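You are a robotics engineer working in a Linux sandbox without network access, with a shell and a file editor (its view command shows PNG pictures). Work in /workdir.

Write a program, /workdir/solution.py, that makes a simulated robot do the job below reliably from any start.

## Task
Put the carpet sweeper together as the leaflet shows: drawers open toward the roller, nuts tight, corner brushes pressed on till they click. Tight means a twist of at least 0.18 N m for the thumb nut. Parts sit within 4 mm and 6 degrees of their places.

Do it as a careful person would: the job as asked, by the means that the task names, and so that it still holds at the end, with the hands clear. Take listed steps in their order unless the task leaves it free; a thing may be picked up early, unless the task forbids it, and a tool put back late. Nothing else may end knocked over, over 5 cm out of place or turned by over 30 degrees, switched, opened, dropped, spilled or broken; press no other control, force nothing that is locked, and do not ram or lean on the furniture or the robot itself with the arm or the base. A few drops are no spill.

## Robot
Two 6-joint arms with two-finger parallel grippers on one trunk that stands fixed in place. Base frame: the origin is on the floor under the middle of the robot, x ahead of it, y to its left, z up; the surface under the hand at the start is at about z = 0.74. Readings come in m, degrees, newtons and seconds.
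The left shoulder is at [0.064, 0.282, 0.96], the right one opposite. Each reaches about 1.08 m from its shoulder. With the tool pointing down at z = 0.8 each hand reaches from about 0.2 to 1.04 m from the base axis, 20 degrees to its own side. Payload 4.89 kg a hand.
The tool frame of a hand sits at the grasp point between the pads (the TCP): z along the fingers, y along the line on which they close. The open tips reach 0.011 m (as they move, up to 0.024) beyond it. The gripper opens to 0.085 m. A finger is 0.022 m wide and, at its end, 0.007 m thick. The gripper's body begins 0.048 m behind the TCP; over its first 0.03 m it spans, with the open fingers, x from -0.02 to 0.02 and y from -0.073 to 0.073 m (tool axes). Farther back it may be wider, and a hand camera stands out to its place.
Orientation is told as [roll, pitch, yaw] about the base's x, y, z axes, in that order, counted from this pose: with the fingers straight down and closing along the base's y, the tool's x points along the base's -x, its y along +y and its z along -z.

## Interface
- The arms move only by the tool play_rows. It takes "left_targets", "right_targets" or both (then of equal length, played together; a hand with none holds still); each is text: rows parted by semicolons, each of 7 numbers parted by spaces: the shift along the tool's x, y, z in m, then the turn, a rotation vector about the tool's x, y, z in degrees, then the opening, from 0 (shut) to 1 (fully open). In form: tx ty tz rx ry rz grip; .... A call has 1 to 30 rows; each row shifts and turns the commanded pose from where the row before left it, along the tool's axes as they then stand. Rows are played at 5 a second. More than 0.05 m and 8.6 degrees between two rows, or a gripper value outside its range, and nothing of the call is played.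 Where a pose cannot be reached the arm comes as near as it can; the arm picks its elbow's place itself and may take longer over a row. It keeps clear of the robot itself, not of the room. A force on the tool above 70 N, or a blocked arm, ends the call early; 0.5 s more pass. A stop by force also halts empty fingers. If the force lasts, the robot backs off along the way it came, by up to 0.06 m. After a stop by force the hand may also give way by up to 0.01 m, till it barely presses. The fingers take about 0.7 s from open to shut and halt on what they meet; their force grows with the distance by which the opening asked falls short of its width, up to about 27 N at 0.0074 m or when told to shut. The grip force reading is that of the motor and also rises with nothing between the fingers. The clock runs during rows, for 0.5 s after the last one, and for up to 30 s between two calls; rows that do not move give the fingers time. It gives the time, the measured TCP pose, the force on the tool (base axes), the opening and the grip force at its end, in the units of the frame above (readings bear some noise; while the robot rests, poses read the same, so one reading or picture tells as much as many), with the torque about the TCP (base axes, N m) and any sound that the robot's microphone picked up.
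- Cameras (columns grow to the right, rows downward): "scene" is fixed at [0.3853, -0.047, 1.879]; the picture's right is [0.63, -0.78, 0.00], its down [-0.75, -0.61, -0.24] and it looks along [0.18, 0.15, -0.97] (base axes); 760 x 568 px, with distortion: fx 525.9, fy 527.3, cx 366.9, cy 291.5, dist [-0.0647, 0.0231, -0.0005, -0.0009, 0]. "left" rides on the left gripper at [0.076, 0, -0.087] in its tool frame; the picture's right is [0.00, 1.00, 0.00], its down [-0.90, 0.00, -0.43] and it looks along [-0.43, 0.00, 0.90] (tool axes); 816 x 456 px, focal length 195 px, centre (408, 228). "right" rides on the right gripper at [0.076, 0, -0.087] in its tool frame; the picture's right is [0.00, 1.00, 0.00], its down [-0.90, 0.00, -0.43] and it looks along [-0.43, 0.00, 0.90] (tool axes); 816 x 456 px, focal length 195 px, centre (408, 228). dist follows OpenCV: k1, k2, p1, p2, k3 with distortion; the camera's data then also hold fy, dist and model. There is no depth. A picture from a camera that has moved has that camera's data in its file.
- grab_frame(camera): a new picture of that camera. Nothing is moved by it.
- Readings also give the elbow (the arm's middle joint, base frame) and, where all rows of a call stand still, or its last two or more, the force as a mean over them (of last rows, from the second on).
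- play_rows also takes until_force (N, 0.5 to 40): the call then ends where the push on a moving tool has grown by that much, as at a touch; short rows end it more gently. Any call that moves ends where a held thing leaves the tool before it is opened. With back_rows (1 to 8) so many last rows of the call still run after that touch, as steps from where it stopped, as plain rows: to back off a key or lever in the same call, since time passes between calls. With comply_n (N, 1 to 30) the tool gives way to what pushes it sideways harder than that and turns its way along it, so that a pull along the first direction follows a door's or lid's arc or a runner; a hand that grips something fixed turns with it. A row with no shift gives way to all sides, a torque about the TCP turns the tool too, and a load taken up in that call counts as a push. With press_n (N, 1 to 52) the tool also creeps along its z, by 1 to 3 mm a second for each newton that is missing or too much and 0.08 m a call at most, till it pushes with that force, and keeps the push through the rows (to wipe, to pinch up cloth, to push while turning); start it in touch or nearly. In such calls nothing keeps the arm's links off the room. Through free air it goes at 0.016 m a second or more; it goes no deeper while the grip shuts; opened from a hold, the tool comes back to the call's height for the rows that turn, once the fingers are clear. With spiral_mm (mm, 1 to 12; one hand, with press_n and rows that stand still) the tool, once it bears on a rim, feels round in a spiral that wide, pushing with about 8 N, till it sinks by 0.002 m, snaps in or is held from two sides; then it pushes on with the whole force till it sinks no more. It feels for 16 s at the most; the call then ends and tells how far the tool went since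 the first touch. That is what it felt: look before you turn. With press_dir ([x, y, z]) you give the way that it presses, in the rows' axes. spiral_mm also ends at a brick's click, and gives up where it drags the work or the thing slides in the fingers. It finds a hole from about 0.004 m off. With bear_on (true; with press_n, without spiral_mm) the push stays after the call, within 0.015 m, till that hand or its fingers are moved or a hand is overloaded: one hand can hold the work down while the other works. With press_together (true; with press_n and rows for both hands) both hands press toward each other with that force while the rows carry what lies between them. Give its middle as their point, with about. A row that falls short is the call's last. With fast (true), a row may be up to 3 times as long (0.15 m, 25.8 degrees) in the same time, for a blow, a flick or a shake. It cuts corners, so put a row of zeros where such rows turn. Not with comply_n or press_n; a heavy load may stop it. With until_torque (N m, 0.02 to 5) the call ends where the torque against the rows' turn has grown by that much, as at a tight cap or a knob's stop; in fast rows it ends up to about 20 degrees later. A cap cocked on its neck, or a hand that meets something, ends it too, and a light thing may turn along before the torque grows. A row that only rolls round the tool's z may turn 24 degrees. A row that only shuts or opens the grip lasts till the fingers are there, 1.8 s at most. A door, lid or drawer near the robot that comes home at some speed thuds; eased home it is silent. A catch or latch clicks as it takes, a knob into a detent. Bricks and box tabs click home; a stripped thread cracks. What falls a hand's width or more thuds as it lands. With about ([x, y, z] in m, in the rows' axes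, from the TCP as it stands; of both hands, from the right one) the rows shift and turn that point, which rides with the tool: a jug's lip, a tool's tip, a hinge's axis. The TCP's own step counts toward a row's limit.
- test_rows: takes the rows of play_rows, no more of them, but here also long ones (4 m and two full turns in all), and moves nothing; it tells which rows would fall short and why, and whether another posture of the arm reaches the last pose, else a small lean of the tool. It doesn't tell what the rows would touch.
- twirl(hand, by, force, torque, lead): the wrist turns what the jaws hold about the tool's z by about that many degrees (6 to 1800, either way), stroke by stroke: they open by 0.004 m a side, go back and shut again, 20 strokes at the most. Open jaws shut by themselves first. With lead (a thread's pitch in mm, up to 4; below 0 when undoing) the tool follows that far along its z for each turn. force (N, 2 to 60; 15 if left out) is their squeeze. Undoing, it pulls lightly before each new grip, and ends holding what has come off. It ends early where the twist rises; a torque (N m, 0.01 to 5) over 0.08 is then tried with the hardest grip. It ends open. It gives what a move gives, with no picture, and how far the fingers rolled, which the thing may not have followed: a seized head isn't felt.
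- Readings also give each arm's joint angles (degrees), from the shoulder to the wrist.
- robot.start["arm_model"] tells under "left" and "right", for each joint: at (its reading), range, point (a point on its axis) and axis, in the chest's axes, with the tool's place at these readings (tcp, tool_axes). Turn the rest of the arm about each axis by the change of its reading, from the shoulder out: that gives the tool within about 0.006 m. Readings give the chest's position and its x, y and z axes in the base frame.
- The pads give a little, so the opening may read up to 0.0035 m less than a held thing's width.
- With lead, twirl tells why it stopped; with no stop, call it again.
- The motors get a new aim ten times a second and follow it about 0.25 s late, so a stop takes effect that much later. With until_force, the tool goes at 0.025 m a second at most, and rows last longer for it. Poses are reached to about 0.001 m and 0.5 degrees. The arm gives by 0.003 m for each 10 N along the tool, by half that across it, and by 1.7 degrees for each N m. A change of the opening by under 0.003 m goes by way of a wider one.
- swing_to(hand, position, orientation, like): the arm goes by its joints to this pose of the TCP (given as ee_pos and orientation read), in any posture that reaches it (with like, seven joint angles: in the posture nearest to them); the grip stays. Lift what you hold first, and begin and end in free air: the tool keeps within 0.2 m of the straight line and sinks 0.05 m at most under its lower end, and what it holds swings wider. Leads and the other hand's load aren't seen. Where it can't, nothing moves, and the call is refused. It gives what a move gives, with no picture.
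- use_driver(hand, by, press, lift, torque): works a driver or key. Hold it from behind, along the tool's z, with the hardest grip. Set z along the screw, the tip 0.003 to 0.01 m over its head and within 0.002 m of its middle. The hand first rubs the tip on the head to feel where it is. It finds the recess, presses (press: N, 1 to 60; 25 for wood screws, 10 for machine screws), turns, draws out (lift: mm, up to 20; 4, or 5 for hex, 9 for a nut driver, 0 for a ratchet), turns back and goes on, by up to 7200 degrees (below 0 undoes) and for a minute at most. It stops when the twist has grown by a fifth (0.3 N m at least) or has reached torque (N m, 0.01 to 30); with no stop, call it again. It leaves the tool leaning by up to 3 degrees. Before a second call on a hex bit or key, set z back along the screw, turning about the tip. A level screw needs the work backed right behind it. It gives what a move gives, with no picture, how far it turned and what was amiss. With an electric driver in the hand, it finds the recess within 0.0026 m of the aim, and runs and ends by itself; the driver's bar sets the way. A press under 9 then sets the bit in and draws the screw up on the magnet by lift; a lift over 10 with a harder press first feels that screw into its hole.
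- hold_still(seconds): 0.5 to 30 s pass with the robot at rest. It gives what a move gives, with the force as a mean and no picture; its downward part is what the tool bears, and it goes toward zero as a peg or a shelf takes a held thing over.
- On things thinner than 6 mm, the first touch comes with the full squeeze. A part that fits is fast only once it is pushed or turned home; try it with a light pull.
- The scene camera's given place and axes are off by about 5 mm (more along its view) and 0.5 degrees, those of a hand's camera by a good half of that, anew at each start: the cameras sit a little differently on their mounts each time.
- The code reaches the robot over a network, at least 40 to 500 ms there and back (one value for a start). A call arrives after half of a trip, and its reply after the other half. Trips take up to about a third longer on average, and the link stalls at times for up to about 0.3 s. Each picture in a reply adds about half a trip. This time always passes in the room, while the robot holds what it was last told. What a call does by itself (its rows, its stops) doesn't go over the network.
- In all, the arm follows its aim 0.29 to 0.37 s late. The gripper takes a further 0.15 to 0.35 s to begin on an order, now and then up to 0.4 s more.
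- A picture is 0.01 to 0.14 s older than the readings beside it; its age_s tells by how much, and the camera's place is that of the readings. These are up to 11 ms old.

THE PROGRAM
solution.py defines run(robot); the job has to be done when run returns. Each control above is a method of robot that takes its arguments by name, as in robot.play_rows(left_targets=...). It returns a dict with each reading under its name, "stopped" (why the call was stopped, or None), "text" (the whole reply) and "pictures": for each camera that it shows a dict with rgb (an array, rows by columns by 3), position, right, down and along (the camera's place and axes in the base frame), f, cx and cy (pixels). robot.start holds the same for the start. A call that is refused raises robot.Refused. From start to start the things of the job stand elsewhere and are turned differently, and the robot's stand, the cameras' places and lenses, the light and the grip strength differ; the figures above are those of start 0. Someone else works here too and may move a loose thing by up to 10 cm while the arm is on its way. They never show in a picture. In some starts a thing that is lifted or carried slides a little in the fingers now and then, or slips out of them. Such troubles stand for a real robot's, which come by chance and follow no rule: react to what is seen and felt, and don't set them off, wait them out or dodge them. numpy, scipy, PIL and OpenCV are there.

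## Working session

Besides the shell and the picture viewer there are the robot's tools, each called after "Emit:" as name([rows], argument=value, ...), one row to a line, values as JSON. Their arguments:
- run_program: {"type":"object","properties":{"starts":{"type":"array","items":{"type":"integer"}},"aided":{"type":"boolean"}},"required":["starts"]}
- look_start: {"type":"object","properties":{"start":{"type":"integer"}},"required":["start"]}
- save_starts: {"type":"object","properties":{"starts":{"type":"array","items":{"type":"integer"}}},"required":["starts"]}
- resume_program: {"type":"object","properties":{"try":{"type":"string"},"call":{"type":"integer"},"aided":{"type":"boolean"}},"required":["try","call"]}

Start 0 reads:
time: 0.0
left_ee_pos: [0.5878, 0.2997, 1.0395]
left_orientation: [0.0, 0.0, 0.0]
left_ft_force: [-0.3, -0.3, 0.3]
left_ft_torque: [0.03, -0.01, 0.01]
left_opening: 0.0851
left_gripper_force: 0.1
left_joint angles: [-1.5, 6.1, 0.0, 98.8, 104.9, 90.0, -1.5]
left_elbow: [0.1063, 0.4151, 1.3828]
right_ee_pos: [0.5902, -0.2159, 1.0529]
right_orientation: [0.0, 0.0, 0.0]
right_ft_force: [0.5, -0.6, 1.1]
right_ft_torque: [0.05, 0.0, -0.02]
right_opening: 0.0852
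right_gripper_force: 0.0
right_joint angles: [7.4, 9.4, 0.0, 93.0, 102.4, 90.0, 7.4]
right_elbow: [0.1289, -0.4064, 1.3777]
chest position: [0.0, 0.0001, 0.96]
chest axes: [[1.0, 0.0, 0.0], [0.0, 1.0, 0.0], [0.0, 0.0, 1.0]]
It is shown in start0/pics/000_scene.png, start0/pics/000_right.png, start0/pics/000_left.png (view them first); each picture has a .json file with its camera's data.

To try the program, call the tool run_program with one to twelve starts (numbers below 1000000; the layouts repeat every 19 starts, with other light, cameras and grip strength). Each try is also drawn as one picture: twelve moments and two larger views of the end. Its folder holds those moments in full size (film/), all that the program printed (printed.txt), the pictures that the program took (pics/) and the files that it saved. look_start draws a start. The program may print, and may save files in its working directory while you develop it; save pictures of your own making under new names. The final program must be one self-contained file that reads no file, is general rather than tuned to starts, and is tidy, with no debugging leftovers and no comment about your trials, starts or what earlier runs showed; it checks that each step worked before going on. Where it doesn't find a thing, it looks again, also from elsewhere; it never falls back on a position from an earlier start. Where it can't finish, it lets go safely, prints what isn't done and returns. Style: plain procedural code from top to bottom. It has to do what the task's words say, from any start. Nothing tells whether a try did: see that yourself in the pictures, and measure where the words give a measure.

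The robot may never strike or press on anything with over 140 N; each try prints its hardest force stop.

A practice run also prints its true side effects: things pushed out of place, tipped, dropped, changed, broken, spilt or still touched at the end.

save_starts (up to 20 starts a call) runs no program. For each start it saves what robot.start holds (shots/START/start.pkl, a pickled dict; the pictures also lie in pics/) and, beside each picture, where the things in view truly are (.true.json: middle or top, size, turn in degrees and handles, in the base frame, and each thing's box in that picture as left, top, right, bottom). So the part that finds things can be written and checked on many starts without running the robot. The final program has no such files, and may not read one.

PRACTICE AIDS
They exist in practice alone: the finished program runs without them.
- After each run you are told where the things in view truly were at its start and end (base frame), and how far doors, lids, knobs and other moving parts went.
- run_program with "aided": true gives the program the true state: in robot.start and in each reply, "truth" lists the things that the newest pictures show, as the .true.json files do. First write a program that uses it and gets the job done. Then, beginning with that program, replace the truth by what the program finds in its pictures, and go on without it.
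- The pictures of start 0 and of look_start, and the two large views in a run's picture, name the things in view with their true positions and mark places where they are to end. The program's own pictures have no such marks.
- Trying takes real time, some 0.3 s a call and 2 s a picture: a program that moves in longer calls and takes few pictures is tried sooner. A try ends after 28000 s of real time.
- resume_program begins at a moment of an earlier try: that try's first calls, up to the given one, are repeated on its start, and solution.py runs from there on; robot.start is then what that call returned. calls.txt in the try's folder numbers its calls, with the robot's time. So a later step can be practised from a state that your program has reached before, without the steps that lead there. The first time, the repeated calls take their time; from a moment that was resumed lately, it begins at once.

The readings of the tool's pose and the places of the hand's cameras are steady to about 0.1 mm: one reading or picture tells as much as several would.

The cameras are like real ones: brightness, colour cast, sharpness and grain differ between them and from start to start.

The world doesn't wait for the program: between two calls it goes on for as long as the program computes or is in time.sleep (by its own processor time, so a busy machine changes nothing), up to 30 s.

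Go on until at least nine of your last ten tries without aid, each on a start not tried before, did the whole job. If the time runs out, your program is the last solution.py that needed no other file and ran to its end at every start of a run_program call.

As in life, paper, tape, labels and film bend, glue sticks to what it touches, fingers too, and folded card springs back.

```bash
cd /workdir; ls -laR . | head -50; cat start0/pics/*.json; nproc; free -g; python3 -V
```

```text
.:
total 16
drwxr-xr-x  4 agent agent 4096 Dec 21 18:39 .
drwxr-xr-x 22 root  root  4096 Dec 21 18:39 ..
drwxr-xr-x  2 agent agent 4096 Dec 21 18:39 pics
drwxr-xr-x  3 agent agent 4096 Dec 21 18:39 start0

./pics:
total 8
drwxr-xr-x 2 agent agent 4096 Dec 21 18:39 .
drwxr-xr-x 4 agent agent 4096 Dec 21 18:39 ..

./start0:
total 12
drwxr-xr-x 3 agent agent 4096 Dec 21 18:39 .
drwxr-xr-x 4 agent agent 4096 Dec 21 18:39 ..
drwxr-xr-x 2 agent agent 4096 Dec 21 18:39 pics

./start0/pics:
total 1580
drwxr-xr-x 2 agent agent   4096 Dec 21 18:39 .
drwxr-xr-x 3 agent agent   4096 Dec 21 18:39 ..
-rw-r--r-- 1 agent agent    194 Jan  1  1970 000_left.json
-rw-r--r-- 1 agent agent 501761 Jan  1  1970 000_left.png
-rw-r--r-- 1 agent agent    195 Jan  1  1970 000_right.json
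-rw-r--r-- 1 agent agent 491558 Jan  1  1970 000_right.png
-rw-r--r-- 1 agent agent    275 Jan  1  1970 000_scene.json
-rw-r--r-- 1 agent agent 595337 Jan  1  1970 000_scene.png
{"position": [0.5118, 0.3, 1.1254], "right": [-0.0001, 1.0, -0.0001], "down": [0.9034, 0.0002, 0.4288], "along": [0.4288, -0.0001, -0.9034], "f": 194.9, "cx": 408.0, "cy": 228.0, "age_s": 0.032}{"position": [0.5134, -0.2151, 1.1397], "right": [0.0002, 1.0, -0.0], "down": [0.9035, -0.0002, 0.4287], "along": [0.4287, -0.0001, -0.9035], "f": 194.9, "cx": 408.0, "cy": 228.0, "age_s": 0.026}{"position": [0.3853, -0.047, 1.879], "right": [0.6309, -0.7759, 0.0], "down": [-0.7536, -0.6128, -0.2377], "along": [0.1844, 0.15, -0.9713], "f": 525.9, "cx": 366.9, "cy": 291.5, "fy": 527.3, "dist": [-0.0647, 0.0231, -0.0005, -0.0009, 0], "model": "radial", "age_s": 0.023}2
               total        used        free      shared  buff/cache   available
Mem:               3           0           3           0           0           3
Swap:              0           0           0
Python 3.13.15
```

View /workdir/start0/pics/000_scene.png

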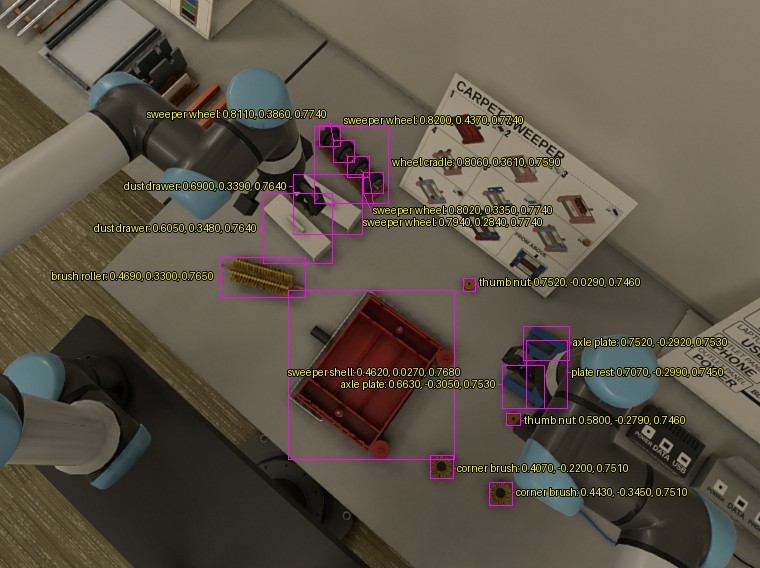

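View /workdir/start0/pics/000_right.png

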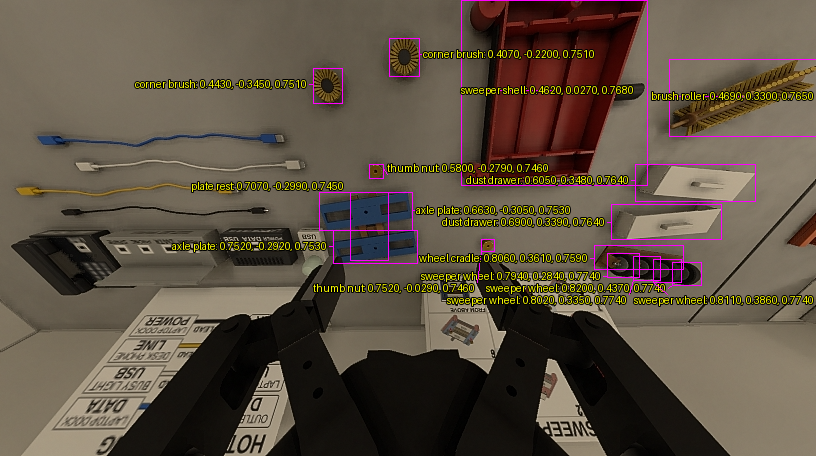

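View /workdir/start0/pics/000_left.png

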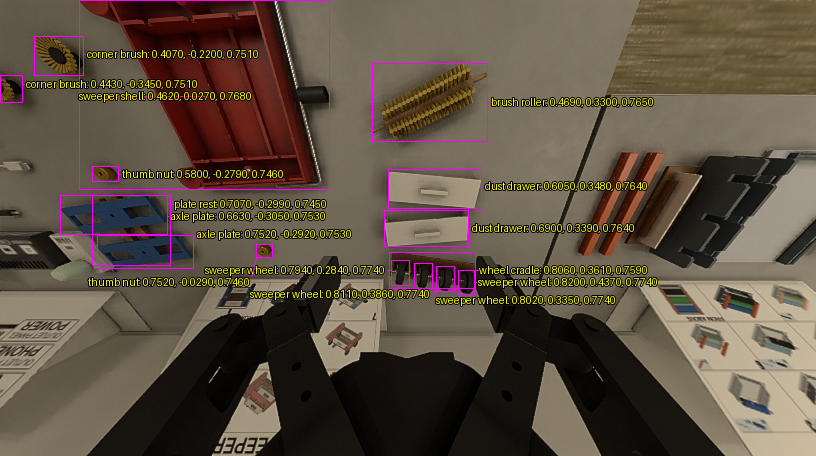

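Emit:
save_starts(starts=[0,1,2,3,4,5,6,7,8,9,10,11,12,13,14,15,16,17,18])

```text
shots/0: start.pkl, pics/000_scene.true.json, pics/000_right.true.json, pics/000_left.true.json
shots/1: start.pkl, pics/000_scene.true.json, pics/000_right.true.json, pics/000_left.true.json
shots/2: start.pkl, pics/000_scene.true.json, pics/000_right.true.json, pics/000_left.true.json
shots/3: start.pkl, pics/000_scene.true.json, pics/000_right.true.json, pics/000_left.true.json
shots/4: start.pkl, pics/000_scene.true.json, pics/000_right.true.json, pics/000_left.true.json
shots/5: start.pkl, pics/000_scene.true.json, pics/000_right.true.json, pics/000_left.true.json
shots/6: start.pkl, pics/000_scene.true.json, pics/000_right.true.json, pics/000_left.true.json
shots/7: start.pkl, pics/000_scene.true.json, pics/000_right.true.json, pics/000_left.true.json
shots/8: start.pkl, pics/000_scene.true.json, pics/000_right.true.json, pics/000_left.true.json
shots/9: start.pkl, pics/000_scene.true.json, pics/000_right.true.json, pics/000_left.true.json
shots/10: start.pkl, pics/000_scene.true.json, pics/000_right.true.json, pics/000_left.true.json
shots/11: start.pkl, pics/000_scene.true.json, pics/000_right.true.json, pics/000_left.true.json
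shots/12: start.pkl, pics/000_scene.true.json, pics/000_right.true.json, pics/000_left.true.json
shots/13: start.pkl, pics/000_scene.true.json, pics/000_right.true.json, pics/000_left.true.json
shots/14: start.pkl, pics/000_scene.true.json, pics/000_right.true.json, pics/000_left.true.json
shots/15: start.pkl, pics/000_scene.true.json, pics/000_right.true.json, pics/000_left.true.json
shots/16: start.pkl, pics/000_scene.true.json, pics/000_right.true.json, pics/000_left.true.json
shots/17: start.pkl, pics/000_scene.true.json, pics/000_right.true.json, pics/000_left.true.json
shots/18: start.pkl, pics/000_scene.true.json, pics/000_right.true.json, pics/000_left.true.json
```

```bash
cd /workdir; ls -R shots/0; cat shots/0/pics/000_scene.true.json; python3 -c "
import pickle
s=pickle.load(open('shots/0/start.pkl','rb'))
for k,v in s.items():
    if k=='pictures':
        for c,p in v.items(): print(c,{a:(b if a!='rgb' else b.shape) for a,b in p.items()})
    else: print(k,':',v)
"
```

```text
shots/0:
pics
start.pkl

shots/0/pics:
000_left.json
000_left.png
000_left.true.json
000_right.json
000_right.png
000_right.true.json
000_scene.json
000_scene.png
000_scene.true.json
{"time_s": 0.0, "things": [{"name": "sweeper shell", "centre": [0.462, 0.027, 0.768], "size": [0.295, 0.283, 0.057], "yaw": 3.0, "tilt": 0, "foot_top_z": [0.74, 0.797], "box": [288, 290, 454, 459]}, {"name": "brush roller", "centre": [0.469, 0.33, 0.765], "size": [0.049, 0.054, 0.194], "yaw": 24.0, "tilt": 90, "foot_top_z": [0.74, 0.789], "box": [220, 257, 305, 297]}, {"name": "sweeper wheel", "centre": [0.82, 0.437, 0.774], "size": [0.054, 0.054, 0.041], "yaw": 170.0, "tilt": 90, "foot_top_z": [0.738, 0.809], "box": [319, 125, 340, 146]}, {"name": "sweeper wheel", "centre": [0.811, 0.386, 0.774], "size":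 [0.054, 0.054, 0.041], "yaw": 170.0, "tilt": 90, "foot_top_z": [0.738, 0.809], "box": [333, 140, 354, 162]}, {"name": "sweeper wheel", "centre": [0.802, 0.335, 0.774], "size": [0.054, 0.054, 0.041], "yaw": 170.0, "tilt": 90, "foot_top_z": [0.738, 0.809], "box": [347, 156, 369, 177]}, {"name": "sweeper wheel", "centre": [0.794, 0.284, 0.774], "size": [0.054, 0.054, 0.041], "yaw": 170.0, "tilt": 90, "foot_top_z": [0.738, 0.809], "box": [363, 172, 383, 193]}, {"name": "dust drawer", "centre": [0.605, 0.348, 0.764], "size": [0.166, 0.054, 0.048], "yaw": -95.0, "tilt": 0, "foot_top_z": [0.74, 0.788], "handles": [[0.605, 0.348, 0.782]], "box": [263, 193, 332, 263]}, {"name": "axle plate", "centre": [0.663, -0.305, 0.753], "size": [0.058, 0.188, 0.007], "yaw": 8.0, "tilt": 0, "foot_top_z": [0.75, 0.757], "box": [502, 365, 544, 408]}, {"name": "dust drawer", "centre": [0.69, 0.339, 0.764], "size": [0.166, 0.054, 0.048], "yaw": -85.0, "tilt": 0, "foot_top_z": [0.74, 0.788], "handles": [[0.69, 0.339, 0.782]], "box": [293, 174, 362, 234]}, {"name": "axle plate", "centre": [0.752, -0.292, 0.753], "size": [0.058, 0.188, 0.007], "yaw": 8.0, "tilt": 0, "foot_top_z": [0.75, 0.757], "box": [523, 326, 569, 360]}, {"name": "thumb nut", "centre": [0.58, -0.279, 0.746], "size": [0.026, 0.026, 0.013], "yaw": 26.0, "tilt": 0, "foot_top_z": [0.74, 0.753], "box": [506, 413, 520, 425]}, {"name": "corner brush", "centre": [0.407, -0.22, 0.751], "size": [0.046, 0.046, 0.022], "yaw": 135.0, "tilt": 0, "foot_top_z": [0.74, 0.761], "box": [430, 455, 453, 478]}, {"name": "thumb nut", "centre": [0.752, -0.029, 0.746], "size": [0.026, 0.026, 0.013], "yaw": 139.0, "tilt": 0, "foot_top_z": [0.74, 0.753], "box": [463, 278, 475, 291]}, {"name": "corner brush", "centre": [0.443, -0.345, 0.751], "size": [0.046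, 0.046, 0.022], "yaw": 31.0, "tilt": 0, "foot_top_z": [0.74, 0.761], "box": [489, 482, 512, 505]}, {"name": "plate rest", "centre": [0.707, -0.299, 0.745], "size": [0.054, 0.16, 0.01], "yaw": -82.0, "tilt": 0, "foot_top_z": [0.74, 0.75], "box": [526, 340, 567, 408]}, {"name": "wheel cradle", "centre": [0.806, 0.361, 0.759], "size": [0.204, 0.06, 0.038], "yaw": -100.0, "tilt": 0, "foot_top_z": [0.74, 0.778], "box": [314, 126, 388, 203]}]}stopped : None
text : time: 0.0
left_ee_pos: [0.5878, 0.2997, 1.0395]
left_orientation: [0.0, 0.0, 0.0]
left_ft_force: [-0.3, -0.3, 0.3]
left_ft_torque: [0.03, -0.01, 0.01]
left_opening: 0.0851
left_gripper_force: 0.1
left_joint angles: [-1.5, 6.1, 0.0, 98.8, 104.9, 90.0, -1.5]
left_elbow: [0.1063, 0.4151, 1.3828]
right_ee_pos: [0.5902, -0.2159, 1.0529]
right_orientation: [0.0, 0.0, 0.0]
right_ft_force: [0.5, -0.6, 1.1]
right_ft_torque: [0.05, 0.0, -0.02]
right_opening: 0.0852
right_gripper_force: 0.0
right_joint angles: [7.4, 9.4, 0.0, 93.0, 102.4, 90.0, 7.4]
right_elbow: [0.1289, -0.4064, 1.3777]
chest position: [0.0, 0.0001, 0.96]
chest axes: [[1.0, 0.0, 0.0], [0.0, 1.0, 0.0], [0.0, 0.0, 1.0]]
time : 0.0
left_ee_pos : [0.5878, 0.2997, 1.0395]
left_orientation : [0.0, 0.0, 0.0]
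left_ft_force : [-0.3, -0.3, 0.3]
left_ft_torque : [0.03, -0.01, 0.01]
left_opening : 0.0851
left_gripper_force : 0.1
left_joint angles : [-1.5, 6.1, 0.0, 98.8, 104.9, 90.0, -1.5]
left_elbow : [0.1063, 0.4151, 1.3828]
right_ee_pos : [0.5902, -0.2159, 1.0529]
right_orientation : [0.0, 0.0, 0.0]
right_ft_force : [0.5, -0.6, 1.1]
right_ft_torque : [0.05, 0.0, -0.02]
right_opening : 0.0852
right_gripper_force : 0.0
right_joint angles : [7.4, 9.4, 0.0, 93.0, 102.4, 90.0, 7.4]
right_elbow : [0.1289, -0.4064, 1.3777]
chest position : [0.0, 0.0001, 0.96]
chest axes : [[1.0, 0.0, 0.0], [0.0, 1.0, 0.0], [0.0, 0.0, 1.0]]
scene {'position': array([ 0.3853, -0.047 ,  1.879 ]), 'right': array([ 0.6309, -0.7759,  0.    ]), 'down': array([-0.7536, -0.6128, -0.2377]), 'along': array([ 0.1844,  0.15  , -0.9713]), 'f': 525.9, 'cx': 366.9, 'cy': 291.5, 'fy': 527.3, 'dist': array([-0.0647,  0.0231, -0.0005, -0.0009,  0.    ]), 'model': 'radial', 'age_s': 0.023, 'rgb': (568, 760, 3)}
right {'position': array([ 0.5134, -0.2151,  1.1397]), 'right': array([ 2.e-04,  1.e+00, -0.e+00]), 'down': array([ 9.035e-01, -2.000e-04,  4.287e-01]), 'along': array([ 4.287e-01, -1.000e-04, -9.035e-01]), 'f': 194.9, 'cx': 408.0, 'cy': 228.0, 'age_s': 0.026, 'rgb': (456, 816, 3)}
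left {'position': array([0.5118, 0.3   , 1.1254]), 'right': array([-1.e-04,  1.e+00, -1.e-04]), 'down': array([9.034e-01, 2.000e-04, 4.288e-01]), 'along': array([ 4.288e-01, -1.000e-04, -9.034e-01]), 'f': 194.9, 'cx': 408.0, 'cy': 228.0, 'age_s': 0.032, 'rgb': (456, 816, 3)}
arm_model : {'left': {'at': [-1.5, 6.14, 0.0, 98.79, 104.94, 89.98, -1.49], 'range': [[-170.0, 170.0], [-95.0, 112.0], [0.0, 0.0], [2.0, 164.0], [-66.0, 273.0], [-170.0, 170.0], [-175.0, 175.0]], 'point': [[0.06, 0.42, 0.0], [0.0636, 0.282, 0.0], [0.0636, 0.282, 0.0], [0.1057, 0.4142, 0.4226], [0.4843, 0.4241, 0.3216], [0.4876, 0.2972, 0.3216], [0.5876, 0.2998, 0.2216]], 'axis': [[0.0, 0.0, -1.0], [-0.0262, 0.9997, 0.0], [0.0, 0.0, 0.0], [-0.0262, 0.9997, 0.0], [0.0262, -0.9997, 0.0], [0.9997, 0.0262, 0.0002], [-0.0002, 0.0003, 1.0]], 'slides': [False, False, False, False, False, False, False], 'tcp': [0.5877, 0.2997, 0.0795], 'tool_axes': [[-1.0, -0.0003, -0.0002], [-0.0003, 1.0, -0.0003], [0.0002, -0.0003, -1.0]]}, 'right': {'at': [7.43, 9.4, 0.0, 93.03, 102.43, 90.0, 7.43], 'range': [[-170.0, 170.0], [-95.0, 112.0], [0.0, 0.0], [2.0, 164.0], [-66.0, 273.0], [-170.0, 170.0], [-175.0, 175.0]], 'point': [[0.06, -0.42, 0.0], [0.0422, -0.2832, 0.0], [0.0422, -0.2832, 0.0], [0.1279, -0.4041, 0.4193], [0.5075, -0.3546, 0.3349], [0.4911, -0.2287, 0.3349], [0.5903, -0.2157, 0.2349]], 'axis': [[0.0, 0.0, 1.0], [-0.1293, 0.9916, 0.0], [0.0, 0.0, 0.0], [-0.1293, 0.9916, 0.0], [0.1293, -0.9916, 0.0], [-0.9916, -0.1293, 0.0], [0.0, 0.0, -1.0]], 'slides': [False, False, False, False, False, False, False], 'tcp': [0.5903, -0.2157, 0.0928], 'tool_axes': [[-1.0, 0.0, 0.0], [0.0, 1.0, 0.0], [0.0, 0.0, -1.0]]}}
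```

```bash
cd /workdir; mkdir -p v; python3 -c "
from PIL import Image
ims=[Image.open(f'shots/{i}/pics/000_scene.png') for i in range(19)]
print([im.size for im in ims])
for k in range(0,19,6):
    W=Image.new('RGB',(760*3,568*2))
    for j,im in enumerate(ims[k:k+6]):
        W.paste(im.resize((760,568)),((j%3)*760,(j//3)*568))
    W.save(f'v/m{k}.png')
im=ims[0].crop((390,60,650,310)).resize((1300,1250),Image.LANCZOS).save('v/leaf.png')
"
```

```text
[(760, 568), (760, 568), (760, 568), (760, 568), (760, 568), (760, 568), (760, 568), (760, 568), (760, 568), (760, 568), (760, 568), (760, 568), (760, 568), (760, 568), (760, 568), (760, 568), (760, 568), (760, 568), (760, 568)]
```

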